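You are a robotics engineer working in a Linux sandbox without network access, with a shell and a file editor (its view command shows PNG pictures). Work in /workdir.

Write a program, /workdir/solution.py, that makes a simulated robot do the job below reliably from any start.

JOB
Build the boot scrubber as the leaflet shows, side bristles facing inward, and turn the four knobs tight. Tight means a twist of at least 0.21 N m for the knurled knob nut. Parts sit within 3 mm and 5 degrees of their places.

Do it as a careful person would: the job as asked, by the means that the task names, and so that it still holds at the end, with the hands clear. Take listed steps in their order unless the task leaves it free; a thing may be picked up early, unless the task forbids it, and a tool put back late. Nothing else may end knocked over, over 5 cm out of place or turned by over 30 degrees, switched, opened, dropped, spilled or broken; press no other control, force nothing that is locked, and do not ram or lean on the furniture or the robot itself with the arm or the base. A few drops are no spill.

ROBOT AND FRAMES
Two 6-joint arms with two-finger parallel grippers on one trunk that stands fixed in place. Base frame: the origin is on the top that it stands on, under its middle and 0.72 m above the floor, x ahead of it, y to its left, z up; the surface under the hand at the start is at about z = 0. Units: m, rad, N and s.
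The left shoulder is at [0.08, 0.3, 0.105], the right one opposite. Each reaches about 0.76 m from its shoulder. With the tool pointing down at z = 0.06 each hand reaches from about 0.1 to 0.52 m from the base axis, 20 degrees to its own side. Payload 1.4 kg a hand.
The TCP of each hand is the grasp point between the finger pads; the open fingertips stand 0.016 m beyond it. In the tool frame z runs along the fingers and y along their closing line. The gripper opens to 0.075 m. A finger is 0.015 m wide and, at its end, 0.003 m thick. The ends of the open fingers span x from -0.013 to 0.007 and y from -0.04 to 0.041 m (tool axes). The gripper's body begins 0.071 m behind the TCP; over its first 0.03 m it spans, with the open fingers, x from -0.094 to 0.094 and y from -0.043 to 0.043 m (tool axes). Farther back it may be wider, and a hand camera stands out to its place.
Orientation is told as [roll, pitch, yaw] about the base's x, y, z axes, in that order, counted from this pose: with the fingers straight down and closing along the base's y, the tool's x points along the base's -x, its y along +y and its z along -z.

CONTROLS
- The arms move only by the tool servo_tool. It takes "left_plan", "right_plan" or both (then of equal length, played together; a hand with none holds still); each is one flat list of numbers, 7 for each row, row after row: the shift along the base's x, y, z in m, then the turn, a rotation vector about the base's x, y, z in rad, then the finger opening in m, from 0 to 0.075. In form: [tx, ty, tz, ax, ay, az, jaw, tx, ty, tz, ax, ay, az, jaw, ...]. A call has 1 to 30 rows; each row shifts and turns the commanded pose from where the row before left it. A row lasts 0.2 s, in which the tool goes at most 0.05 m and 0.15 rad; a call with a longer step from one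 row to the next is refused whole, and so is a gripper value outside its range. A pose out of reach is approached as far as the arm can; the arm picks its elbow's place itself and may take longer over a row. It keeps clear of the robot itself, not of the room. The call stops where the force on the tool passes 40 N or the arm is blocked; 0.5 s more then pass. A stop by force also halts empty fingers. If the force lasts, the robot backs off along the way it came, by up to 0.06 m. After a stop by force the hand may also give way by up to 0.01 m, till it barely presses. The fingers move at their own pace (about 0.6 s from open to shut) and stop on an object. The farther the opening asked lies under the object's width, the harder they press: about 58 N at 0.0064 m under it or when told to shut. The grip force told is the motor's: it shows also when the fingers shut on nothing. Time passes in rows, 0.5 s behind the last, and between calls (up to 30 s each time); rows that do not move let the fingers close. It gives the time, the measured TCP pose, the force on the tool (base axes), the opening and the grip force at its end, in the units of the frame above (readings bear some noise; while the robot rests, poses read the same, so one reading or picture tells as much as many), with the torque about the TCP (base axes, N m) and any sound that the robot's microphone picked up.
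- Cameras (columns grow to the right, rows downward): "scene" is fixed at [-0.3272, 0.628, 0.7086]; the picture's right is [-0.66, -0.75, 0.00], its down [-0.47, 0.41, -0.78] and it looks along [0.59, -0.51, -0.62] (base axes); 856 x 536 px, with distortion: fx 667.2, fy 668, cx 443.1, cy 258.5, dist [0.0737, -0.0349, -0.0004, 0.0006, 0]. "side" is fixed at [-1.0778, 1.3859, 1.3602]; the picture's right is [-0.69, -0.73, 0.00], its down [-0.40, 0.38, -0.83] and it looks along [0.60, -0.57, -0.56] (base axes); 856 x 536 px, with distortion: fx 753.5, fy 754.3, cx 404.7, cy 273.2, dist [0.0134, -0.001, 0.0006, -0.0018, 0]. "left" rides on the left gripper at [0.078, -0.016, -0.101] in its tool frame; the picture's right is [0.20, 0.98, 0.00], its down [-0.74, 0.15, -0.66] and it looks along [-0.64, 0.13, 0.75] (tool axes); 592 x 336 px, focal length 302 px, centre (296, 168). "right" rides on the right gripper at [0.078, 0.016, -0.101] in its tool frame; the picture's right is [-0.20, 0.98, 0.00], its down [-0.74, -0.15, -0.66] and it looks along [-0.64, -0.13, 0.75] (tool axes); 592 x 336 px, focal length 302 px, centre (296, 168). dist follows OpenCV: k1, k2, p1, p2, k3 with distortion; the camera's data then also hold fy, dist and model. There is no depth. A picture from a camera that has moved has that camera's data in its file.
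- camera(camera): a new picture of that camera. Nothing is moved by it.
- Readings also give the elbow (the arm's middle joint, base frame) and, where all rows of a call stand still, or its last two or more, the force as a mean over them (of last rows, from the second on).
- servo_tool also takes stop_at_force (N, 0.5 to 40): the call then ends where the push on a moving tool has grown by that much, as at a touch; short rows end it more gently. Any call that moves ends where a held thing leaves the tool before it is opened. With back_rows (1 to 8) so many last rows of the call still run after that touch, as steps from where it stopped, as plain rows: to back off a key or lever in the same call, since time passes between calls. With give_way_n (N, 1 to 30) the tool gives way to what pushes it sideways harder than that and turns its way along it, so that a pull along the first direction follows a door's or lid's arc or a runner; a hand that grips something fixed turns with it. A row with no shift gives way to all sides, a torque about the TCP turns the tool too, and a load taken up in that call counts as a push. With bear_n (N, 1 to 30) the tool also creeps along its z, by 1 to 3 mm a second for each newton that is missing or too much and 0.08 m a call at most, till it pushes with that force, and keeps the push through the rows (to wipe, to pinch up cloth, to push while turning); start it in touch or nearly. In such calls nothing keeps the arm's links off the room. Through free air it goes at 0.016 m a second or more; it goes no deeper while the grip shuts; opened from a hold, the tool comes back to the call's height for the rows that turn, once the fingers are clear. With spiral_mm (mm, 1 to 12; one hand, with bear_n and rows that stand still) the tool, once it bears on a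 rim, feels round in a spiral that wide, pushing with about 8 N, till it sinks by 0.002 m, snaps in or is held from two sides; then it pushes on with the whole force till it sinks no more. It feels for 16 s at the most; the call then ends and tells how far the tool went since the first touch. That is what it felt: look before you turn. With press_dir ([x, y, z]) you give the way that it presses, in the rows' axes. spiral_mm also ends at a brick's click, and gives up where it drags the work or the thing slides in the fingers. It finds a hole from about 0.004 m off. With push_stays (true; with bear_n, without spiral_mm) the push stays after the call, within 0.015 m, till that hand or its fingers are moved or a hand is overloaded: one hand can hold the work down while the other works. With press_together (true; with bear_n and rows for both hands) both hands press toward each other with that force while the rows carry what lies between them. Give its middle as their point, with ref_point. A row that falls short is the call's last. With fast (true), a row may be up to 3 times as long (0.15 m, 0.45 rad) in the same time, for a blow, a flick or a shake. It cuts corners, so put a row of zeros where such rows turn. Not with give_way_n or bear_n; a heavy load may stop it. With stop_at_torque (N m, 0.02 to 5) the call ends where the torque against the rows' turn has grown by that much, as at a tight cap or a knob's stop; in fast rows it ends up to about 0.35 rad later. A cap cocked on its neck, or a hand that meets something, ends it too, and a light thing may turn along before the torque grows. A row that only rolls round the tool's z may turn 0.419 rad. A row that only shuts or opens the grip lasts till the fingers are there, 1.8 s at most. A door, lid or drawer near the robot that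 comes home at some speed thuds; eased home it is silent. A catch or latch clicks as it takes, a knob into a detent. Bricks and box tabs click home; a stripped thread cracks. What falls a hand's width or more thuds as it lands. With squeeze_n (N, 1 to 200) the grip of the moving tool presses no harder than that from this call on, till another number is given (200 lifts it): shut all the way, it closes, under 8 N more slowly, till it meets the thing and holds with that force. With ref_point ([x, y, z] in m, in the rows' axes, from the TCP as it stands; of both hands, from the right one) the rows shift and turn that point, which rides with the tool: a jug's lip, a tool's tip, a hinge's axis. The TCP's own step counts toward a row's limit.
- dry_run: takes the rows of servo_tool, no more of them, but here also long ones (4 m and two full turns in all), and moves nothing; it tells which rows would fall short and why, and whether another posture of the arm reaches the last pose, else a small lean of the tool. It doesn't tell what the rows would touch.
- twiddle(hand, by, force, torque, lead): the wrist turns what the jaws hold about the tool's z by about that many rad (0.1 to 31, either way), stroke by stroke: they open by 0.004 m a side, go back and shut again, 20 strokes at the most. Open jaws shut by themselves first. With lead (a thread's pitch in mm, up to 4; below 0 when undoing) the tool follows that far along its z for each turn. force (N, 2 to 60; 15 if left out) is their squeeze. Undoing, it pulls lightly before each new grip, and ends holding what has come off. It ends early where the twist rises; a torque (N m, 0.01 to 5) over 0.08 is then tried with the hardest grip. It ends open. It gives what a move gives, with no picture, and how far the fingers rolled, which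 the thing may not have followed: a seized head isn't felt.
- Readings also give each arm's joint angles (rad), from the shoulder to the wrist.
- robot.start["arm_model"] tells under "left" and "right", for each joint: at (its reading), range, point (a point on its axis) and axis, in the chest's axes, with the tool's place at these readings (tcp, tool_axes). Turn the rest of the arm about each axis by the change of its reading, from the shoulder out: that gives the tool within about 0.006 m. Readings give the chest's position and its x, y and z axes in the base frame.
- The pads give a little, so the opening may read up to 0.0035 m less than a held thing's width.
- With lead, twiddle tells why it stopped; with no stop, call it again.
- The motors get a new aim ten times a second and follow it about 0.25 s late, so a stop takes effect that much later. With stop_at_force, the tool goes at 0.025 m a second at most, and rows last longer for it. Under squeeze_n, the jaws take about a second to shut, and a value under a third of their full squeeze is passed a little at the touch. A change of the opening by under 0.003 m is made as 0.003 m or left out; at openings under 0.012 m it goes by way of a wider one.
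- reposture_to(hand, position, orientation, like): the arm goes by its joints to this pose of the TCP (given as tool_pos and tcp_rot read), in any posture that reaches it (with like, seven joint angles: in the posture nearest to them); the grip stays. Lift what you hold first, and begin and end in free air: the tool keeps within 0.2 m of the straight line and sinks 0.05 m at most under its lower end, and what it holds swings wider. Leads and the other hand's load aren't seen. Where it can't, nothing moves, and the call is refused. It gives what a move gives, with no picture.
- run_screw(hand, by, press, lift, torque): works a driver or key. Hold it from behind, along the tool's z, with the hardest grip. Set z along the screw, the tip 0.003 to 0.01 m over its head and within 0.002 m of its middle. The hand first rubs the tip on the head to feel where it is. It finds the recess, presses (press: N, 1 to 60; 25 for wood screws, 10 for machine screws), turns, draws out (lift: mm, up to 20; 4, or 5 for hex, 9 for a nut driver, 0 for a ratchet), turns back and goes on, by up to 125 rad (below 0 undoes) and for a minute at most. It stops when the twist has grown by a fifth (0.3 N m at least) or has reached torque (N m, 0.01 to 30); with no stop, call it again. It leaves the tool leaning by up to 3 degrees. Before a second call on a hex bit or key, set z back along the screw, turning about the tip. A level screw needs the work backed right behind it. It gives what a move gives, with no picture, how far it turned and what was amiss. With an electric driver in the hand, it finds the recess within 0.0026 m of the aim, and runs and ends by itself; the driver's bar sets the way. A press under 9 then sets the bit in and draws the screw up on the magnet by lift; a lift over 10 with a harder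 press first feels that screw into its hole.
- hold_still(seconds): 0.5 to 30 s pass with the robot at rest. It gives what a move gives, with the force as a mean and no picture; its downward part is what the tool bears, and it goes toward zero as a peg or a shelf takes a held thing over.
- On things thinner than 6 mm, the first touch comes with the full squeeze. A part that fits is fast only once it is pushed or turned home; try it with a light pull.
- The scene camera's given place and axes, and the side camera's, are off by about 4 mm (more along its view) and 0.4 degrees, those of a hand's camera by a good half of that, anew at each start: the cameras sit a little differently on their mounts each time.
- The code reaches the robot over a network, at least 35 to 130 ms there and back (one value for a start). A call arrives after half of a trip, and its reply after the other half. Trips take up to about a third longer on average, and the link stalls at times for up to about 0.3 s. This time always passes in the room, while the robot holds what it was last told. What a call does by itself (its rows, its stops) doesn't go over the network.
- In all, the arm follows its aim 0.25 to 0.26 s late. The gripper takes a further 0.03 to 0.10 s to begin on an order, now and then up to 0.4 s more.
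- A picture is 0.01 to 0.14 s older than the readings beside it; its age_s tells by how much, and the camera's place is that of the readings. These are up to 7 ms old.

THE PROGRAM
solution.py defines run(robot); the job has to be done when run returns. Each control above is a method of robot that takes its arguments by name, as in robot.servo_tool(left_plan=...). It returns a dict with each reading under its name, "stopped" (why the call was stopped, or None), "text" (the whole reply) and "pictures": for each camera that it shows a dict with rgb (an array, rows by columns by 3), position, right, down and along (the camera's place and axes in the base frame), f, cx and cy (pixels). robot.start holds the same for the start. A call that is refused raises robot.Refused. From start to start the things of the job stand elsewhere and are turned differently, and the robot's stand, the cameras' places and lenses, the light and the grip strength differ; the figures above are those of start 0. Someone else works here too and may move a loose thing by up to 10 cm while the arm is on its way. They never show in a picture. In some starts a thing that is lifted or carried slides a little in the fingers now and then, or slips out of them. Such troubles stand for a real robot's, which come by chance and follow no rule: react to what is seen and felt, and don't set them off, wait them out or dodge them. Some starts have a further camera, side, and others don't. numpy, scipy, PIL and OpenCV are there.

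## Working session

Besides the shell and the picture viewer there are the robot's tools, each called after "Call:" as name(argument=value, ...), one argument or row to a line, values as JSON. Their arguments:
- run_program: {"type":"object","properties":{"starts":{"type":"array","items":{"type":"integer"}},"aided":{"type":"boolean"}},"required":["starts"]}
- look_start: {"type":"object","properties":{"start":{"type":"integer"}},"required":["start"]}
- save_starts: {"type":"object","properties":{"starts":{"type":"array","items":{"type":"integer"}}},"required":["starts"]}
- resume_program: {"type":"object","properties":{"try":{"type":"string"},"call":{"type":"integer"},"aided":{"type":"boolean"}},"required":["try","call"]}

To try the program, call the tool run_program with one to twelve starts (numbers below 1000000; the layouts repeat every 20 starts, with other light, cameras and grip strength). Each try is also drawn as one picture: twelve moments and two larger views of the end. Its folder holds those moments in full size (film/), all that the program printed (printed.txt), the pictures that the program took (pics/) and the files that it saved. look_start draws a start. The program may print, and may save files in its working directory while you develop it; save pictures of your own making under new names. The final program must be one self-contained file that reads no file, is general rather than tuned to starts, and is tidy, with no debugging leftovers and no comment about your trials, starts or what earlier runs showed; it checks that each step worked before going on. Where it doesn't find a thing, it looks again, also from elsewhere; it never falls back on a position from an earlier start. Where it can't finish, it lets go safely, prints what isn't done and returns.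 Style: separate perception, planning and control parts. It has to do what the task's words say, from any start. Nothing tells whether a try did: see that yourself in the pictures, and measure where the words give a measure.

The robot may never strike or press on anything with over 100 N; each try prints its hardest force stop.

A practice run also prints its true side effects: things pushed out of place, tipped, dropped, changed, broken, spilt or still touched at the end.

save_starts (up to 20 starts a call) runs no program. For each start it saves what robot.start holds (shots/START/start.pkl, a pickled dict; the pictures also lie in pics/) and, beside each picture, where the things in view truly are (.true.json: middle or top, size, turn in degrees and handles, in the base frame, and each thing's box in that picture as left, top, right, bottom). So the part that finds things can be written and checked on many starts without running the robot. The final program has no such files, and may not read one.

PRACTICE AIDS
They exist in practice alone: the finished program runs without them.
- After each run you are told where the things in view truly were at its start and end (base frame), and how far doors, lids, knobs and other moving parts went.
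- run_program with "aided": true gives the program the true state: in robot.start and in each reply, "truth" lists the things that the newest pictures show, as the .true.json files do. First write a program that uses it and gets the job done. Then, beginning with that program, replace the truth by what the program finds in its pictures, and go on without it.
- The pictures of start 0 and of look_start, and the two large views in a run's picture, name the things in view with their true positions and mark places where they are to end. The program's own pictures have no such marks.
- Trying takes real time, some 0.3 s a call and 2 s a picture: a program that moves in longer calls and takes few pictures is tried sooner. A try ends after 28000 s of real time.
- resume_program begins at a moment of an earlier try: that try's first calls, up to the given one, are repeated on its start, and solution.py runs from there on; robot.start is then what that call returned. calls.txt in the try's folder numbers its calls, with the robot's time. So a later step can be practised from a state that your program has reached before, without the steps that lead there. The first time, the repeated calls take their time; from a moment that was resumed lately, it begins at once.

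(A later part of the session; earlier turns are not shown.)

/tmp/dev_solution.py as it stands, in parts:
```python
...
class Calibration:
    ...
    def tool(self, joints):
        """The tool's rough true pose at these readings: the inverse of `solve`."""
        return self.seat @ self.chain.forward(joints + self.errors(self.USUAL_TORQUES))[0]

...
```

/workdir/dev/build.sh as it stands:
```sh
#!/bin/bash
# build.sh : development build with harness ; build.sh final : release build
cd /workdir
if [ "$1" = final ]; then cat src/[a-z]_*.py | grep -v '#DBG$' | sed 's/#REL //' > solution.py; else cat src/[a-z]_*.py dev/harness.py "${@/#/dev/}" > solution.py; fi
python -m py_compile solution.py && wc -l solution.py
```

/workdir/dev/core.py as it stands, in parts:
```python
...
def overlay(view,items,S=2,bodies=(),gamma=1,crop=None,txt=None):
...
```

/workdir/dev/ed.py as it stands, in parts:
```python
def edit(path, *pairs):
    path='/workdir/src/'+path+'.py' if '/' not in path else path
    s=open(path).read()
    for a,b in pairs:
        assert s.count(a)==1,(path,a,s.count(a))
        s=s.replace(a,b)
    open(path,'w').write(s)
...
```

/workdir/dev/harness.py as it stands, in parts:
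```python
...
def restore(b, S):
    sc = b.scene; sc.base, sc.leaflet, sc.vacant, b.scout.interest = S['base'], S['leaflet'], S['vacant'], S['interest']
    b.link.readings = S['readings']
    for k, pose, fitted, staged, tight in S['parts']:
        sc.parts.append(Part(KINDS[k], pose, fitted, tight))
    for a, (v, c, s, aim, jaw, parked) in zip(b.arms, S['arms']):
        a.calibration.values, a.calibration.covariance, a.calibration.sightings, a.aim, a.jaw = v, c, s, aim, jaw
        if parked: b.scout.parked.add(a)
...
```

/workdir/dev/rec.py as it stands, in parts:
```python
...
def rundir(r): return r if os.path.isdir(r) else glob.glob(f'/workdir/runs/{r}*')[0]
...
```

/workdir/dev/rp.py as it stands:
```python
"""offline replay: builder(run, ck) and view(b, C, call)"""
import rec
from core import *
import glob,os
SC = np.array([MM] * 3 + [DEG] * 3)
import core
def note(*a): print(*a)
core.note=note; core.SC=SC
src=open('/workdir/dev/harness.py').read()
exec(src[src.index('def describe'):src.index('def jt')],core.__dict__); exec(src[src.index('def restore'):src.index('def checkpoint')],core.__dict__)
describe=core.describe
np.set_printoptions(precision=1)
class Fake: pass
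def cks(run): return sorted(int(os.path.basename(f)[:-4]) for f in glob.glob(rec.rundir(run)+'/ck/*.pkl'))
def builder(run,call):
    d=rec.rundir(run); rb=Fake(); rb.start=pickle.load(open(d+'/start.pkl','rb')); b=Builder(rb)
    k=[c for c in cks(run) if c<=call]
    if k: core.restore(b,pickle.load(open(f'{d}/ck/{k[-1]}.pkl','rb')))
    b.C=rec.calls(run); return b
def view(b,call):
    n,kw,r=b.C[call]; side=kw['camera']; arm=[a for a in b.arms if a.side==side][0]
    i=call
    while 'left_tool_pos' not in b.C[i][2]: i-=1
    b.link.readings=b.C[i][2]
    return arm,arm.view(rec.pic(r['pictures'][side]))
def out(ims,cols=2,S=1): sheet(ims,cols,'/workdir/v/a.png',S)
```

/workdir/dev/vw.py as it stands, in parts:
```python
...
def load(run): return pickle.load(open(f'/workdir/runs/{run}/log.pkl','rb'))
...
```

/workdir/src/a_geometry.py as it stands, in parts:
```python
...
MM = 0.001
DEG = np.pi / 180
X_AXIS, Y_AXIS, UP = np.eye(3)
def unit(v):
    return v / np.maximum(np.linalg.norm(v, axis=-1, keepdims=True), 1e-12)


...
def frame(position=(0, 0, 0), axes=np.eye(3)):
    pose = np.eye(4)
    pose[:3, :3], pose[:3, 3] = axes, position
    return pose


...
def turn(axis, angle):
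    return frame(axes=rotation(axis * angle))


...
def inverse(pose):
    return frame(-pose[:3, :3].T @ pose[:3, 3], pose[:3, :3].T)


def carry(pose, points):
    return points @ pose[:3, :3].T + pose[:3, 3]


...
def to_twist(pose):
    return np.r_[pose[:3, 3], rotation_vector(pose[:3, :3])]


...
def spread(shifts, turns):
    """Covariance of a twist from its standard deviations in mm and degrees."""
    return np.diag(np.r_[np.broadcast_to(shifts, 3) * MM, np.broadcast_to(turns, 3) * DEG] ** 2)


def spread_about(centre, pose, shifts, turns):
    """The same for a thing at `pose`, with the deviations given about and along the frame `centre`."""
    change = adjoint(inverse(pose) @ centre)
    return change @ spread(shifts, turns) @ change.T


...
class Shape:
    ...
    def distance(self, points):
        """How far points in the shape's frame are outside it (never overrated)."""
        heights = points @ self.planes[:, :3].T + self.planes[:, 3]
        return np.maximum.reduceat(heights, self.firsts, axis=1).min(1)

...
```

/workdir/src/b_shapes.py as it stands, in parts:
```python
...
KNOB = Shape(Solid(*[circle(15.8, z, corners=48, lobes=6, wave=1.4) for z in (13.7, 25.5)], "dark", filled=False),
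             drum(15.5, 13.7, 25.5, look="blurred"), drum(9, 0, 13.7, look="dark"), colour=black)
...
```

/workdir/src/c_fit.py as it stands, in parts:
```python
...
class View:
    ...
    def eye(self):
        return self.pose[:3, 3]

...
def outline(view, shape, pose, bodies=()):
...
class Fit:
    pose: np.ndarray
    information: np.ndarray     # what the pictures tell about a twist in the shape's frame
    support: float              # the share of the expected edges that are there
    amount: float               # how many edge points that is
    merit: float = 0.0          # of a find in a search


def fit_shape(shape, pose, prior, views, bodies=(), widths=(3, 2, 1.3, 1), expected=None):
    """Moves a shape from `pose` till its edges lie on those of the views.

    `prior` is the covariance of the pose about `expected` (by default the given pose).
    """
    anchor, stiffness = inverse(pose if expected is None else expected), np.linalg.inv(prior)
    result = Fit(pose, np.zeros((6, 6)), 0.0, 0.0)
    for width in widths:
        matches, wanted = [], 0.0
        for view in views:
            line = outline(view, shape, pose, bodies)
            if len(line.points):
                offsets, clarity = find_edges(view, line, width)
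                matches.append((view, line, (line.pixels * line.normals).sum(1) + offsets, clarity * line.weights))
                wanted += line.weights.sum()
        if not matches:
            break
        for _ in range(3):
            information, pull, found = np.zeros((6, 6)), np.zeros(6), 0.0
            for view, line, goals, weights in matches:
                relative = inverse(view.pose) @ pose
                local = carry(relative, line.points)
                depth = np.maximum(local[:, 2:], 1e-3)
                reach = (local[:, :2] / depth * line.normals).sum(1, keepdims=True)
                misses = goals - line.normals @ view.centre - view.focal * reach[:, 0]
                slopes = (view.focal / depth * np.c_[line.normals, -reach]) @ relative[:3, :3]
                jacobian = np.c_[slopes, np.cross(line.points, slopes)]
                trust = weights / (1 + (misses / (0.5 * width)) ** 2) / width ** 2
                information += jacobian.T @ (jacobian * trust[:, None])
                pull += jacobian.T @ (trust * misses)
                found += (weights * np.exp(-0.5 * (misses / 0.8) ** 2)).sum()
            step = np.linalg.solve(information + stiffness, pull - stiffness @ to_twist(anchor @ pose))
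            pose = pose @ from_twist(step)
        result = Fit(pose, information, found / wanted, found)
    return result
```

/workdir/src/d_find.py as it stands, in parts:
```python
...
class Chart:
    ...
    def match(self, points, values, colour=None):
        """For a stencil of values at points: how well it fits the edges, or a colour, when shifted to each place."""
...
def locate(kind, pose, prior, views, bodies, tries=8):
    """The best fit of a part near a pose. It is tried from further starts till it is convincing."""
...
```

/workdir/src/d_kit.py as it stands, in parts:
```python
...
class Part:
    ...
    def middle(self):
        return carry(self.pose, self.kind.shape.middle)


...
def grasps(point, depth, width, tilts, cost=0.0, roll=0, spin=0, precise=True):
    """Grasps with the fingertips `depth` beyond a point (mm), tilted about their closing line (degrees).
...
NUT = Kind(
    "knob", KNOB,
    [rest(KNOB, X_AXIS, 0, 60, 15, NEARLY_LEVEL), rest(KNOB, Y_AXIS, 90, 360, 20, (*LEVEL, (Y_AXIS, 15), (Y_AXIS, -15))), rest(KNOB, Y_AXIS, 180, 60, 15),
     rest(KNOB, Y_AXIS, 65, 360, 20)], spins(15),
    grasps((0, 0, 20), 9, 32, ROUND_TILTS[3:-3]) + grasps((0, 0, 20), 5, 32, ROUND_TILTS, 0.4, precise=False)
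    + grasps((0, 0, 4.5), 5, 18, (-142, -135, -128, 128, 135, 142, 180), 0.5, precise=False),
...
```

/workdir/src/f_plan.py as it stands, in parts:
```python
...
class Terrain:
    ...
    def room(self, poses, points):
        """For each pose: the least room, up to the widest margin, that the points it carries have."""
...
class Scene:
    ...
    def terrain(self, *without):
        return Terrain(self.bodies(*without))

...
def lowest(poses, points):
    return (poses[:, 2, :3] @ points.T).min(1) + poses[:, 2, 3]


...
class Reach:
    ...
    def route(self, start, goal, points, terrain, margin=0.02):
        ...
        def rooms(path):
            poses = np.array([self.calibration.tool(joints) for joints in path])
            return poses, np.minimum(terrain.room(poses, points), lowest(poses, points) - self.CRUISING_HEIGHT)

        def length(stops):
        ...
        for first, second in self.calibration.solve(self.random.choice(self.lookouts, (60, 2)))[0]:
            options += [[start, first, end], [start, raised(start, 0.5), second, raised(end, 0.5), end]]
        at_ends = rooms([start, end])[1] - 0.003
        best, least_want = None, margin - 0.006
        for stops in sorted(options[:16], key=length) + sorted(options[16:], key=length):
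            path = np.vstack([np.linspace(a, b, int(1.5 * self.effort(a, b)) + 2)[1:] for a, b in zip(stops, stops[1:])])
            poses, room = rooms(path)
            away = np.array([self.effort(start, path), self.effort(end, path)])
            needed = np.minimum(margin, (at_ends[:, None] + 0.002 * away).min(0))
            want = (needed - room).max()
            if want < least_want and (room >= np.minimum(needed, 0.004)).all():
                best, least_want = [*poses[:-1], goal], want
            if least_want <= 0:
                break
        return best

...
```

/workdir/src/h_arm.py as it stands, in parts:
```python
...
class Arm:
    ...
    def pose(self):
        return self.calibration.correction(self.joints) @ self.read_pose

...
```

```bash
cd /workdir/dev; cat > t18.py <<'E'
from rp import *
ims=[]
for run,cs,g in (('017_start2',(495,497,514,610,710),6),('017_start1',(687,695,725),6)):
  for c in cs:
    b=builder(run,c); held=inverse(NUT.grasps[5 if c==725 else g].pose)
    arm,v=view(b,c); tool=arm.pose
    prior=spread_about(np.eye(4),held,np.array([3,1.4,3]),np.array([1,1,1]))
    fit=locate(NUT,tool@held,prior,[v],[])
    best=max((fit_shape(KNOB,fit.pose@turn(UP,a*DEG),spread(1,(0.5,0.5,10)),[v]) for a in range(0,60,10)),key=lambda f:f.support)
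    print(c,round(fit.support,2),round(fit.amount),to_twist(inverse(tool)@fit.pose@inverse(held))/SC, round(best.support,2),to_twist(inverse(tool)@best.pose@inverse(held))[:3]/MM)
    ims.append(overlay(v,[(KNOB,best.pose)],S=4,crop=(235,70,365,190),gamma=0.55,txt=c))
out(ims,4)
E
python t18.py
```

```text
495 0.83 39 [-0.2 -0.3 -2.5 -0.1 -0.6  0. ] 0.8 [-0.5 -1.7 -2.4]
497 0.72 35 [-0.5  0.1 -1.9 -0.1 -0.6  0. ] 0.72 [-0.8 -1.4 -1.8]
514 0.56 28 [-0.4 -0.1 -2.2  0.1 -0.4 -0.1] 0.56 [-0.7 -1.5 -2.1]
610 0.48 23 [-0.4 -0.  -1.7  0.  -0.7 -0. ] 0.47 [-0.6 -1.4 -1.7]
710 0.81 46 [-0.6 -0.1 -0.7  0.  -0.4 -0. ] 0.81 [-0.7 -0.7 -0.7]
687 0.74 47 [-0.4 -0.1 -0.3 -0.2 -0.6  0.1] 0.75 [-1.8 -2.6  0.4]
695 0.75 48 [-0.5  0.4 -1.2 -0.2 -0.4  0.1] 0.75 [-1.9 -2.2 -0.5]
725 0.76 35 [-1.9  0.1  0.6 -0.1 -0.4  0. ] 0.78 [-2.3 -0.9  0.7]
```

View /workdir/v/a.png

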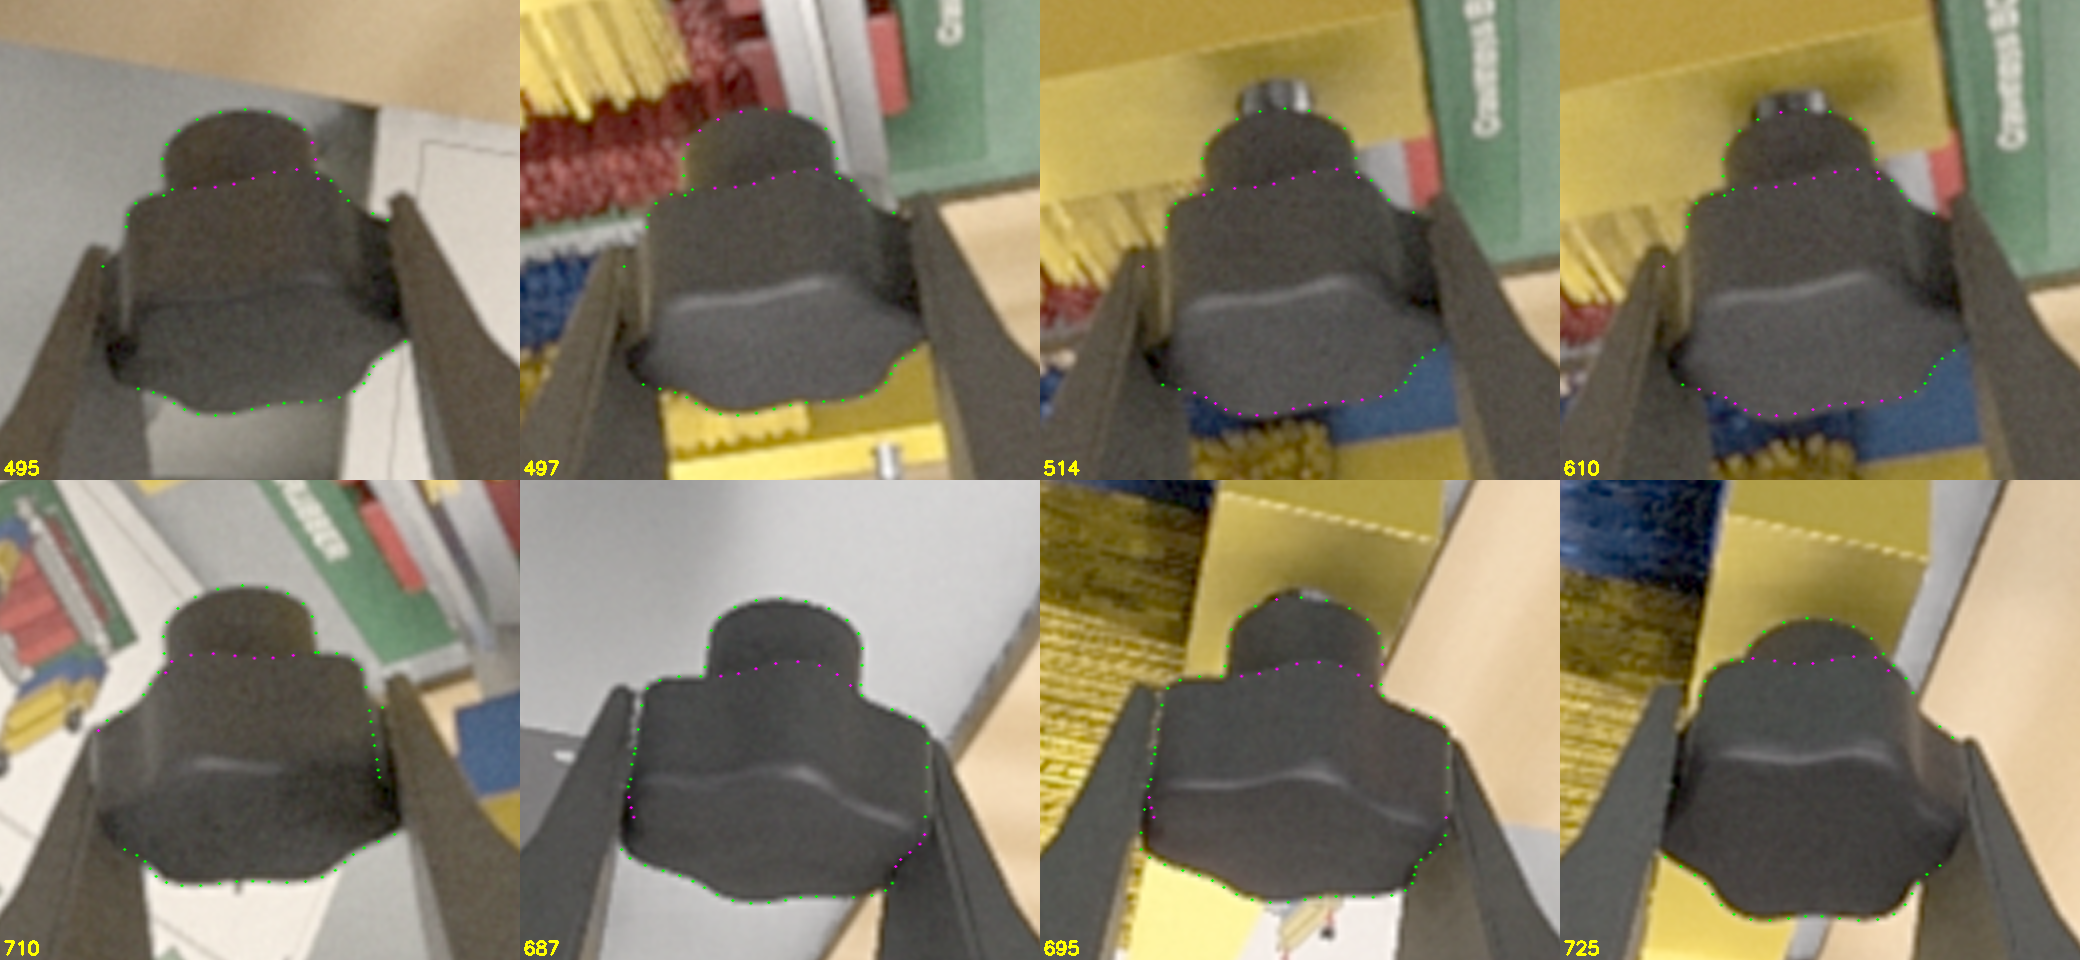

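```bash
cd /workdir/dev; cat ed.py core.py | head -40; python - <<'E'
from ed import *
edit('f_plan',
('''            return poses, np.minimum(terrain.room(poses, points), lowest(poses, points) - self.CRUISING_HEIGHT)
''','''            return poses, np.array([terrain.room(poses, points), lowest(poses, points) - self.CRUISING_HEIGHT])
'''),
('''(at_ends[:, None] + 0.002 * away).min(0))''','''(at_ends[..., None] + 0.002 * away).min(1))'''))
edit('c_fit',
('''    amount: float               # how many edge points that is
''','''    amount: float               # how many edge points that is
    weakest: float = 0.0        # that share among the edges across one of the shape's axes, where it is least
'''),
('''        matches, wanted = [], 0.0
''','''        matches = []
'''),
('''                wanted += line.weights.sum()
''',''),
('''            information, pull, found = np.zeros((6, 6)), np.zeros(6), 0.0
''','''            information, pull, found, wanted = np.zeros((6, 6)), np.zeros(6), np.zeros(3), np.zeros(3)
'''),
('''                found += (weights * np.exp(-0.5 * (misses / 0.8) ** 2)).sum()
''','''                found += (weights * np.exp(-0.5 * (misses / 0.8) ** 2)) @ unit(slopes) ** 2
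                wanted += line.weights @ unit(slopes) ** 2
'''),
('''Fit(pose, information, found / wanted, found)''','''Fit(pose, information, found.sum() / wanted.sum(), found.sum(), ((found + 1) / (wanted + 1.3)).min())'''))
E
bash build.sh; cat > t19.py <<'E'
from rp import *
import re
core.note=lambda *a:None
for run in sys.argv[1:]:
    d=rec.rundir(run); b=builder(run,0); print(run)
    for l in open(d+'/notes.txt'):
        m=re.match(r'\[ *(\d+).*PICK \w+ ([a-z ]+) \[(.*?)\]',l)
        if not m: continue
        n=int(m[1]); at=np.array(m[3].split(),float)*MM
        b.scene.parts=[]; core.restore(b,pickle.load(open(f'{d}/ck/{[c for c in cks(run) if c<=n][-1]}.pkl','rb')))
        if not b.scene.parts: continue
        t=min(b.scene.parts,key=lambda p:np.linalg.norm(p.middle-at))
        if np.linalg.norm(t.middle-at)>0.005: continue
        cams=[i for i in range(n+1,n+7) if b.C[i][0]=='camera'][:2]; s=f'{n} {t.kind.name[:8]:8s}'
        for c in cams:
            arm,v=view(b,c)
            for p in b.scene.parts:
                shown=outline(v,p.kind.shape,p.pose,b.scene.bodies(p)).weights.sum()
                near=p.kind.shape.distance(carry(inverse(p.pose),t.middle[None]))[0]<0.08
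                if p is t or (c==cams[0] and near and not p.fitted and shown>30):
                    bodies,centre=b.scene.bodies(p),frame(p.middle)
                    f=locate(p.kind,p.pose,spread_about(centre,p.pose,1.3,(.5,.5,.7)),[v],bodies,1)
                    s+=f" | {'*' if p is t else p.kind.name[:2]} {f.support:.2f} {f.weakest:.2f} {f.amount:.0f}"
                    if f.support<0.75 or f.weakest<0.5:
                        f=locate(p.kind,p.pose,spread_about(centre,p.pose,(4,4,2.5),(3,3,4)),[v],bodies)
                        s+=f" >{f.support:.2f} {f.weakest:.2f}"
        print(s)
        if run.endswith('9') and n>170: break
E
python t19.py 017_start1 017_start2 017_start5 017_start9
```

```text
def edit(path, *pairs):
    path='/workdir/src/'+path+'.py' if '/' not in path else path
    s=open(path).read()
    for a,b in pairs:
        assert s.count(a)==1,(path,a,s.count(a))
        s=s.replace(a,b)
    open(path,'w').write(s)
def between(path, first, last, new):
    """replace from the start of `first` up to (not including) `last`"""
    path='/workdir/src/'+path+'.py' if '/' not in path else path
    s=open(path).read(); assert s.count(first)==1,(first,s.count(first)); i=s.index(first); j=s.index(last,i+1) if last else len(s)
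    open(path,'w').write(s[:i]+new+s[j:])
import glob,sys
sys.path.insert(0,'/workdir/dev')
for f in sorted(glob.glob('/workdir/src/[a-y]_*.py')): exec(compile(open(f).read(),f,'exec'))
from vw import sheet,bgr,load
import pickle,time
np.set_printoptions(linewidth=200,suppress=True,precision=3)
def camT(P): return frame(P['position'],Rotation.from_matrix(np.array([P['right'],P['down'],P['along']]).T).as_matrix())
def toolT(r,h): return frame(r[h+'_tool_pos'],Rotation.from_euler('xyz',r[h+'_tcp_rot']).as_matrix()@TOOL_DOWN)
def overlay(view,items,S=2,bodies=(),gamma=1,crop=None,txt=None):
    im=np.clip(255*(view.image[:,:,::-1]/255)**gamma,0,255).astype(np.uint8); im=cv2.resize(im,None,fx=S,fy=S,interpolation=cv2.INTER_CUBIC)
    for k,(shape,pose) in enumerate(items):
        ln=outline(view,shape,pose,list(bodies)+[b for j,b in enumerate(items) if j!=k])
        if not len(ln.points): continue
        off,cl=find_edges(view,ln,1)
        for p,o,c in zip(ln.pixels,off,cl): cv2.circle(im,tuple(np.round(((p+.5)*S-.5)*16).astype(int)),14,(0,255,0) if (abs(o)<1 and c>.3) else (255,0,255),-1,cv2.LINE_AA,4)
    if crop is not None: im=im[int(crop[1]*S):int(crop[3]*S),int(crop[0]*S):int(crop[2]*S)].copy()
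    if txt is not None: cv2.putText(im,str(txt),(3,im.shape[0]-6),0,0.6,(0,255,255),2)
    return im
def wire(im,view,shape,pose,S=1,col=(0,255,255)):
    for so in shape.solids:
        X=carry(pose,so.points); X=X[(X-view.eye)@view.pose[:3,2]>0.01]
        for p in view.project(X):
            if abs(p).max()<3000: cv2.circle(im,tuple(np.round(((p+.5)*S-.5)*16).astype(int)),12,col,-1,cv2.LINE_AA,4)
    return im
def hand_shape(opening):
    so=[]
    for s in(-1,1):
        i=s*opening/MM/2
2178 solution.py
017_start1
73 red sole | * 0.99 0.94 49 | re 0.65 0.62 48 >0.66 0.63 | sc 0.70 0.70 136 >0.71 0.70 | * 0.99 0.80 49
95 red sole | * 0.99 0.93 49 | re 0.98 0.86 84 | * 0.97 0.60 49
117 red sole | * 0.99 0.94 58 | * 0.99 0.81 57
185 scraper  | sc 0.78 0.70 155 | * 0.83 0.83 134 | * 0.69 0.68 109 >0.70 0.70
211 scraper  | * 0.70 0.69 104 >0.70 0.70 | * 0.65 0.65 107 >0.65 0.65
281 sleeve   | sl 0.82 0.78 39 | * 0.81 0.81 37 | * 0.87 0.84 45
307 sleeve   | * 0.91 0.79 32 | * 0.86 0.79 35
337 sleeve   | * 0.92 0.90 53 | sl 0.90 0.87 44 | * 0.87 0.84 56
361 sleeve   | * 0.97 0.94 44 | * 0.78 0.73 48
386 blue sid | bl 0.96 0.82 80 | ye 0.96 0.88 136 | * 0.91 0.85 91 | * 0.91 0.90 123
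411 blue sid | * 0.94 0.81 97 | * 0.90 0.87 132
435 yellow s | * 0.98 0.93 142 | * 0.95 0.89 141
453 yellow s | * 0.93 0.79 105 | * 0.92 0.92 137
476 yellow s | * 0.99 0.89 89 | * 0.98 0.96 118
494 yellow s | * 0.97 0.86 76 | * 0.96 0.91 108
517 knob     | * 0.96 0.93 33 | * 0.80 0.75 51
651 knob     | * 0.65 0.49 38 >0.67 0.51 | kn 0.78 0.75 39 | * 0.66 0.53 40 >0.71 0.56
679 knob     | * 0.94 0.91 37 | * 0.78 0.76 50
713 knob     | * 0.96 0.91 45 | * 0.81 0.72 47
017_start2
84 red sole | * 0.99 0.94 59 | re 0.97 0.87 87 | * 0.99 0.81 57
107 red sole | re 0.83 0.83 72 | * 0.99 0.94 58 | * 0.99 0.79 56
135 red sole | * 0.99 0.92 57 | sc 0.78 0.65 171 | * 0.00 0.00 0 >0.00 0.00
202 scraper  | sc 0.77 0.63 159 | * 0.87 0.77 136 | * 0.74 0.68 124 >0.76 0.75
226 scraper  | * 0.83 0.66 137 | * 0.71 0.61 114 >0.70 0.61
249 sleeve   | sl 0.85 0.82 44 | * 0.86 0.81 36 | * 0.85 0.81 41
273 sleeve   | sl 0.92 0.85 44 | * 0.87 0.82 37 | * 0.91 0.85 43
300 sleeve   | * 0.84 0.81 36 | * 0.89 0.83 43
333 sleeve   | * 0.95 0.79 34 | * 0.96 0.81 38
364 blue sid | ye 0.94 0.90 138 | bl 0.94 0.79 78 | * 0.89 0.80 89 | * 0.82 0.80 114
388 blue sid | * 0.89 0.88 125 | * 0.88 0.86 130
413 yellow s | ye 0.95 0.80 85 | * 0.94 0.85 100 | * 0.86 0.82 102
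437 yellow s | * 0.96 0.89 140 | * 0.92 0.78 129
457 yellow s | * 0.95 0.89 100 | * 0.92 0.83 108
487 knob     | kn 0.66 0.59 28 >0.71 0.65 | * 0.91 0.86 33 | * 0.78 0.76 46
699 knob     | * 0.93 0.90 37 | * 0.80 0.70 51
017_start5
84 red sole | * 0.43 0.43 25 >0.75 0.69 | sc 0.66 0.50 125 >0.70 0.52 | re 0.69 0.68 46 >0.92 0.73 | * 0.25 0.25 18 >0.61 0.45
104 red sole | * 0.99 0.93 48 | re 0.73 0.73 62 >0.96 0.85 | * 0.95 0.80 48
017_start9
74 red sole | * 0.98 0.94 59 | re 0.96 0.88 96 | * 0.99 0.81 57
97 red sole | re 0.98 0.91 76 | * 0.99 0.94 49 | * 0.95 0.80 48
139 red sole | * 0.99 0.94 53 | sc 0.73 0.59 147 >0.75 0.62 | * 0.99 0.94 58
```

```bash
cd /workdir; wc -l src/* dev/*.py dev/*.sh; cat src/j_build.py
```

```text
   218 src/a_geometry.py
    77 src/b_shapes.py
   174 src/c_fit.py
   158 src/d_find.py
   139 src/d_kit.py
   165 src/e_kin.py
   206 src/f_plan.py
   196 src/g_transfer.py
   136 src/h_arm.py
   286 src/i_scout.py
   356 src/j_build.py
    67 dev/base0.py
    32 dev/cal1.py
    13 dev/cal2.py
    45 dev/cal3.py
    11 dev/cal4.py
    15 dev/cal5.py
    30 dev/core.py
    12 dev/ed.py
    55 dev/eng0.py
    97 dev/geo1.py
    53 dev/geo2.py
    27 dev/geo3.py
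    29 dev/geo4.py
    24 dev/geo5.py
    67 dev/harness.py
    47 dev/kin0.py
    15 dev/lay.py
    14 dev/loads.py
    31 dev/rec.py
    26 dev/rp.py
    29 dev/sv.py
    12 dev/t1.py
    16 dev/t10.py
    45 dev/t11.py
    12 dev/t12.py
    22 dev/t13.py
    22 dev/t14.py
    10 dev/t15.py
    14 dev/t16.py
    13 dev/t17.py
    12 dev/t18.py
    28 dev/t19.py
     6 dev/t2.py
    12 dev/t3.py
    18 dev/t4.py
     7 dev/t5.py
    11 dev/t6.py
    11 dev/t7.py
    18 dev/t8.py
     9 dev/t9.py
    36 dev/vw.py
    39 dev/x1.py
    51 dev/x2.py
    40 dev/x3.py
    52 dev/x4.py
    61 dev/x_common.py
     5 dev/build.sh
     3 dev/nt.sh
  3435 total
# =============================================================================
# Control: the job
# =============================================================================

class Builder:
    """Takes the parts and fits them, checking each step."""

    ATTEMPTS = 12           # legs and setbacks for one seat
    GRIP = 50               # N
    CLEARANCE = 3.5 * MM    # under a part while it is lined up
    OFFSETS = [(0, 0), (0, 0), (1.2, 0), (-1.2, 0), (0, 1), (0, -1), (2.4, 0), (-2.4, 0), (3.6, 0), (-3.6, 0)]

    def __init__(self, robot):
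        self.link = Link(robot)
        self.arms = [Arm(self.link, side) for side in ("left", "right")]
        self.scout = Scout(self.link, self.arms)
        self.scene = self.scout.scene
        self.setbacks = Counter()       # that each part, and each pair of reach and grasp, has led to

    def arm_of(self, reach):
        return self.scout.use(next(arm for arm in self.arms if arm.reach is reach))

    # ---- a part in the hand

    def pick(self, arm, part, grasp, stop):
        part.pose = stop.pose
        hold, planned = inverse(stop.pose) @ stop.tool, part.middle
        arm.jaw = min(grasp.width + 2 * TAKE_GAP, OPEN)
        arm.travel(arm.reach.hover(stop.tool, 0.04, 0.07), self.scene.terrain())
        self.scout.check_around(arm, part)
        arm.go(drawn_back(part.pose @ hold, 0.024))
        self.scout.check_around(arm, part)
        tool = part.pose @ hold
        if np.linalg.norm(part.middle - planned) > 0.012 or arm.calibration.solve(tool)[1] < 0:
            part.pose = settled(part.kind, part.pose)
            raise Setback(f"the {part.kind.name} has moved")
        arm.go(drawn_back(tool, 0.02), tool, step=0.012, touching=True)
        note('down', to_twist(inverse(tool) @ arm.pose) / SC)  #DBG
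        if gap(arm.pose, tool)[0] > 5 * MM:
            raise Setback(f"the fingers didn't get round the {part.kind.name}")
        short = from_twist(to_twist(inverse(arm.pose) @ tool) * [1, 0, 1, 0, 1, 0])     # the pads put the rest right
        arm.grip(0, squeeze_n=self.GRIP)
        note('shut', arm.opening / MM, grasp.width / MM)  #DBG
        arm.load, arm.held, arm.origin = part, short @ inverse(grasp.pose), arm.pose
        if part.kind in (SOLE, BLUE_SIDE) and abs(carry(part.pose, part.kind.shape.corners)[:, 2] - BOARD_TOP).min() < 4 * MM:
            self.scene.vacant += [part.middle[:2]] * all(np.linalg.norm(part.middle[:2] - at) > 0.03 for at in self.scene.vacant)
        arm.go(arm.reach.hover(tool, 0.04, 0.06), step=0.02)
        self.feel(arm, grasp.width)
        self.see_load(arm, arm.look(), 2.0)

    def feel(self, arm, width):
        if not width - 7 * MM < arm.opening < width + 4 * MM:
            raise Setback(f"the {arm.load.kind.name} isn't in the fingers as it should be")

    def see_load(self, arm, view, doubt=1.0):
        """Measures how the part lies in the fingers."""
        part, tool = arm.load, arm.pose
        prior = spread_about(np.eye(4), arm.held, doubt * np.array([1.5, 0.7, 1.5]), doubt * np.array([0.8, 2, 0.8]))
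        fit = locate(part.kind, tool @ arm.held, prior, [view], self.scene.bodies(part))
        if fit.support < 0.55:
            fit = max(fit, locate(part.kind, tool @ arm.held, 9 * prior, [view], self.scene.bodies(part), 25), key=lambda fit: fit.support)
        note('  load', part.kind.name, round(fit.support, 2), round(fit.amount), to_twist(inverse(tool) @ fit.pose @ inverse(arm.held)) / SC)  #DBG
        if fit.support < 0.4:
            raise Setback(f"the {part.kind.name} doesn't show in the fingers")
        part.pose, arm.held = fit.pose, inverse(tool) @ fit.pose
        view.riders.append(part.body)

    def measure(self, arm):
        """The motion from where the held part seems to be to where it is, and that true pose."""
        view = arm.look()
        self.see_load(arm, view)
        correction = self.scout.base_in(arm, view, arm.load)
        if correction is None:
            raise Setback("the base isn't where it was")
        return correction, correction @ arm.load.pose

    def release(self, arm):
        part = arm.load
        part.pose = arm.pose @ arm.held
        arm.grip(arm.opening + 2 * RELEASE_GAP + 1.5 * MM)
        arm.load = None
        return part

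    def set_down(self, arm, stop, measure=True):
        arm.travel(arm.reach.hover(stop.tool, 0.04, 0.06), self.scene.terrain(arm.load))
        if measure:
            self.see_load(arm, arm.look())
        tool = stop.pose @ inverse(arm.held)
        arm.settle(shift(z=0.008) @ tool, step=0.02)
        arm.go(shift(z=-1 * MM) @ tool, step=0.004, touching=True)
        part = self.release(arm)
        arm.go(drawn_back(tool, 0.02), arm.reach.hover(tool, 0.04, 0.06), step=0.02)
        if stop.topples or not self.scout.confirm(part, arm.look()):
            self.scout.lose(part)
        part.pose = settled(part.kind, part.pose)

    # ---- fitting

    def line_up(self, arm, target):
        """Brings the held part to a pose over the base. Gives the tool's pose for that, and the correction of `measure`."""
        kind = arm.load.kind
        tolerance = (0.5 if kind is NUT else 0.8 if kind is SPACER else 1.2) * MM
        for _ in range(5):
            correction, pose = self.measure(arm)
            goal = inverse(correction) @ target @ inverse(arm.held)
            misses = carry(pose, kind.marks) - carry(target, kind.marks)
            note('  line', (misses / MM).round(1).tolist(), rotation_vector(pose[:3, :3] @ target[:3, :3].T) / DEG)  #DBG
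            if np.linalg.norm(misses[:, :2], axis=1).max() < tolerance and np.abs(misses[:, 2]).max() < 2.5 * MM:
                break
            arm.settle(goal, step=0.02)
        return goal, correction

    def offsets(self, arm):
        """Shifts to try, most of them along the camera's line of sight, where its measure is weakest."""
        sight = arm.pose[:3, :3] @ arm.reach.mount[:3, 3]
        axes = rotation(UP * np.arctan2(sight[1], sight[0]))
        return [frame(axes[:, :2] @ offset * MM) for offset in self.OFFSETS]

    def enter(self, arm, stop):
        """Gets the held part started on its studs or between its ribs. Gives the motion that corrects the tool's poses."""
        kind = arm.load.kind
        entry = shift(z=kind.entry - stop.pose[2, 3]) @ stop.pose
        heights = (0.012, 0.028) if len(kind.holes) else (0.04, 0.05)
        depth, enough = (7 * MM, 1.5 * MM) if kind is NUT else (11 * MM, 3 * MM if kind is SOLE else 5 * MM)
        arm.travel(arm.reach.hover(entry @ inverse(arm.held), *heights), self.scene.terrain(arm.load))
        correction, _ = self.measure(arm)
        arm.settle(inverse(correction) @ shift(z=self.CLEARANCE) @ entry @ inverse(arm.held), step=0.02)
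        for offset in self.offsets(arm):
            target = offset @ shift(z=self.CLEARANCE) @ entry
            goal, correction = self.line_up(arm, target)
            arm.go(shift(z=-self.CLEARANCE - depth) @ goal, step=0.004, touching=True)
            pose = self.measure(arm)[1]
            reached = kind.entry - carry(pose, kind.marks)[:, 2].max()
            note('peck', kind.name, offset[:2, 3] / MM, 'seen', (kind.entry - carry(pose, kind.marks)[:, 2]) / MM, 'at', (pose[:2, 3] - entry[:2, 3]) / MM)  #DBG
            if reached > enough and np.linalg.norm((pose - target)[:2, 3]) < 3 * MM:
                return correction
            arm.go(shift(z=2 * MM) @ goal, step=0.008)
        raise Setback(f"the {kind.name} doesn't go on")

    def lower(self, arm, tool):
        """Slides the held part down its studs till the tool is at a pose, and rocks it free where it catches."""
        def height():
            return (arm.pose - tool)[2, 3]

        offsets = self.offsets(arm)[1:]
        while offsets:
            goal = max(height() - 0.03, -1.5 * MM)
            arm.go(offsets[0] @ shift(z=goal) @ tool, step=0.012, touching=True)
            note('  lower', round(goal / MM), to_twist(inverse(shift(z=goal) @ tool) @ arm.pose) / SC, round((height() - goal) / MM, 1), arm.reading('wrist_force'))  #DBG
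            if height() - goal > 11 * MM:
                offsets.pop(0)
                arm.go(shift(z=height() + 8 * MM) @ tool, step=0.012, touching=True)
            elif goal < 0:
                return
        raise Setback(f"the {arm.load.kind.name} sticks on its way down")

    def fit_on(self, arm, stop):
        kind = arm.load.kind
        tool = inverse(self.enter(arm, stop)) @ stop.pose @ inverse(arm.held)
        if len(kind.holes):
            self.lower(arm, tool)
        else:
            for way in (-3.5, 3.5, 0):
                arm.go(frame(way * MM * stop.seat[:3, 0] - 3 * MM * UP) @ tool, step=0.006, touching=True)
        part = self.release(arm)
        part.pose, part.fitted = shift(z=stop.seat[2, 3] - stop.pose[2, 3]) @ stop.pose, True
        arm.go(shift(z=0.02) @ tool, step=0.012, touching=True)
        arm.rise(self.scene.terrain())
        self.scout.inspect(part)

    # ---- knobs

    def swing(self, arm, tool, axis, angle, rise=0.0, **options):
        """Turns the tool about the upright through a point, and gives the pose that it is sent to."""
        poses = [shift(z=rise * share) @ turn_about(axis, UP * angle * share) @ tool
                 for share in np.linspace(0, 1, int(abs(angle) / 0.15) + 2)[1:]]
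        stop = arm.move(*poses, **options)
        return poses[-1], stop

    def start_knob(self, arm, stop):
        """Turns the held knob onto its thread, and lets go of it once it holds against a pull."""
        for _ in range(3):
            correction = self.enter(arm, stop)
            free = inverse(correction) @ stop.pose @ inverse(arm.held)
            axis = (free @ arm.held)[:3, 3]
            tool, _ = self.swing(arm, shift(z=-7 * MM) @ free, axis, -FIRST_TURN, touching=True)
            arm.go(shift(z=13 * MM) @ tool, step=0.004, touching=True)
            height = self.measure(arm)[1][2, 3] - NUT.entry
            note('pull', height / MM, (arm.pose @ arm.held)[2, 3] / MM)  #DBG
            if height < 0:
                arm.go(shift(z=4 * MM) @ tool, step=0.004, touching=True)
                part = self.release(arm)
                part.pose, part.fitted = frame([*stop.seat[:2, 3], NUT.entry - 3.5 * MM]), True
                arm.grip(KNOB_OPENING)
                arm.go(arm.reach.hover(arm.pose, 0.015, 0.04), step=0.02)
                return
            arm.go(arm.reach.hover(arm.pose, 0.008, 0.02), step=0.01)
        raise Setback("the knob doesn't take the thread")

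    def see_knob(self, arm, knob):
        """Where the hand's camera has a knob on its stud, in terms of the arm's own poses."""
        view = arm.look()
        fit = locate(NUT, knob.pose, spread((2, 2, 2), (0.7, 0.7, 0)), [view], self.scene.bodies(knob))
        correction = self.scout.base_in(arm, view)
        if correction is None:
            raise Setback("the base isn't where it was")
        true = correction @ fit.pose
        note('knob', round(fit.support, 2), round(fit.amount), (fit.pose - knob.pose)[:3, 3] / MM, 'true', true[:3, 3] / MM)  #DBG
        if fit.support < 0.4:
            knob.fitted = False
            self.scout.lose(knob)
            raise Setback("the knob isn't on its stud")
        knob.pose = shift(z=true[2, 3] - knob.pose[2, 3]) @ knob.pose
        return fit.pose[:3, 3]

    def tighten(self, knob):
        seat = frame([*knob.pose[:2, 3], NUT.seats[0][2, 3]])
        stroke = longest_stroke([arm.reach for arm in self.arms], seat, self.scene.terrain(knob))
        if stroke is None:
            raise Failure("a knob is out of reach")
        arm = self.arm_of(stroke.reach)
        note('stroke', arm.side, NUT.grasps.index(stroke.grasp), stroke.first / DEG, stroke.angle / DEG)  #DBG
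        arm.jaw = KNOB_OPENING
        axis = knob.pose[:3, 3]
        arm.travel(arm.reach.hover(level(*axis, stroke.first) @ stroke.grasp.pose, 0.018, 0.04), self.scene.terrain())
        for count in range(int(16 * 2 * np.pi / stroke.angle)):
            if count % 4 == 0:
                axis = self.see_knob(arm, knob)
            tool = level(*axis, stroke.first) @ stroke.grasp.pose
            arm.settle(tool, step=0.015)
            arm.grip(0, squeeze_n=self.TURNING_GRIP)
            fall = PITCH * stroke.angle / (2 * np.pi)
            end, stop = self.swing(arm, tool, axis, -stroke.angle, -fall, touching=True, stop_at_torque=self.TORQUE)
            lag = rotation_vector(arm.pose[:3, :3] @ end[:3, :3].T)
            note('turn', count, stop, 'lag', lag / DEG, 'off', (arm.pose @ inverse(stroke.grasp.pose))[:3, 3] / MM - axis / MM, 'M', arm.reading('wrist_torque'), 'jt', jt(arm), 'open', arm.opening / MM)  #DBG
            arm.grip(KNOB_OPENING)
            if stop:
                self.see_knob(arm, knob)
                if knob.pose[2, 3] < seat[2, 3] + 2 * MM:
                    knob.tight = True
                    arm.go(arm.reach.hover(arm.pose, 0.018, 0.04), step=0.02)
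                    return
            turned = stroke.angle - lag[2]
            axis = axis - UP * PITCH * turned / (2 * np.pi)
            knob.pose = shift(z=-PITCH * turned / (2 * np.pi)) @ knob.pose
            self.swing(arm, level(*axis, stroke.first - turned) @ stroke.grasp.pose, axis, turned)
        raise Setback("the knob doesn't get tight")

    TURNING_GRIP, TORQUE = 30, 0.4

    # ---- the whole

    def advance(self, kind):
        """Takes a part of a kind, and fits it or sets it down where it can be taken better."""
        scene = self.scene
        if scene.missing() and (self.scout.interest.max() > 0.5 or not scene.loose(kind)):
            self.scout.find_missing(2 if scene.loose(kind) else 3)
        loose = scene.loose(kind)
        if not loose:
            raise Failure(f"no further {kind.name} was found")
        staged = [part for part in loose if part.middle[0] < STAGE_EDGE][:1]
        transfer = Transfer(kind, scene, scene.terrain(*staged))
        choice = transfer.choose([arm.reach for arm in self.arms], loose, self.setbacks)
        if choice is None:
            for part in loose:
                self.scout.lose(part)
            raise Setback(f"no way was found to take a {kind.name} to its seat")
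        part, reach, grasp, stop = choice
        note('PICK', self.arm_of(reach).side, describe(part), 'grasp', kind.grasps.index(grasp), 'cost', round(transfer.cost, 1), round(stop.cost, 1))  #DBG
        try:
            self.convey(self.arm_of(reach), part, grasp, stop, transfer)
        except Setback:
            self.setbacks.update([part, (reach, grasp)])
            raise

    def convey(self, arm, part, grasp, stop, transfer):
        self.pick(arm, part, grasp, stop)
        transfer.terrain = self.scene.terrain(part)
        stop = transfer.destination(arm.reach, Grasp(inverse(arm.held), grasp.width, precise=grasp.precise))
        if np.isinf(stop.cost):
            raise Setback(f"the {part.kind.name} can't be brought anywhere as it is held")
        note('TO', stop.seat is not None, stop.pose[:3, 3] / MM, round(stop.cost, 1))  #DBG
        if stop.seat is None:
            self.set_down(arm, stop)
        elif part.kind is NUT:
            self.start_knob(arm, stop)
        else:
            self.fit_on(arm, stop)

    def unload(self, arm):
        """Sets down what the hand holds, on the bare bench or else where it came from."""
        part = arm.load
        arm.grip(0)
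        part.pose = arm.pose @ arm.held
        if arm.opening < 1.5 * MM:
            arm.load = None
            self.scout.lose(part)
            return
        transfer = Transfer(part.kind, self.scene, self.scene.terrain(part))
        stop = transfer.nearest_stage(arm.reach, Grasp(inverse(arm.held), arm.opening))
        if np.isinf(stop.cost):
            stop = Stop(0, shift(z=2 * MM) @ arm.origin @ arm.held, arm.origin)
        self.set_down(arm, stop, measure=False)

    def recover(self):
        """Frees the hands after a setback, and makes sure of the base."""
        for _ in range(4):
            try:
                for arm in self.arms:
                    if arm.load:
                        self.unload(arm)
                    arm.rise(self.scene.terrain())
                self.scout.follow_base()
                return
            except Setback as setback:
                print(setback)
                note('SETBACK in recovery', setback)  #DBG
        raise Failure("the hands couldn't be freed")

    def loose_knobs(self):
        return [part for part in self.scene.parts if part.kind is NUT and part.fitted and not part.tight]

    def build(self):
        if self.scene.base is None:  #DBG
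            self.scout.find_base(); checkpoint(self)  #DBG
        if not self.scene.parts:  #DBG
            self.scout.find_missing(3)  #DBG
        #REL self.scout.find_base()
        #REL self.scout.find_missing(3)
        for kind in KINDS:
            for _ in range(self.ATTEMPTS * len(kind.seats)):
                checkpoint(self)  #DBG
                try:
                    if self.loose_knobs():
                        self.tighten(self.loose_knobs()[0])
                    elif self.scene.open_seats(kind):
                        self.advance(kind)
                    else:
                        break
                except Setback as setback:
                    print(f"{setback}; trying again")
                    note('SETBACK', setback)  #DBG
                    self.recover()
            else:
                raise Failure(f"the {kind.name}s couldn't all be fitted")
        for arm in self.arms:
            self.scout.park(arm)


def run(robot):
    builder = Builder(robot)
    try:
        builder.build()
        print("The boot scrubber is built and its four knobs are tight.")
    except Failure as failure:
        print(f"Not done: {failure}.")
```

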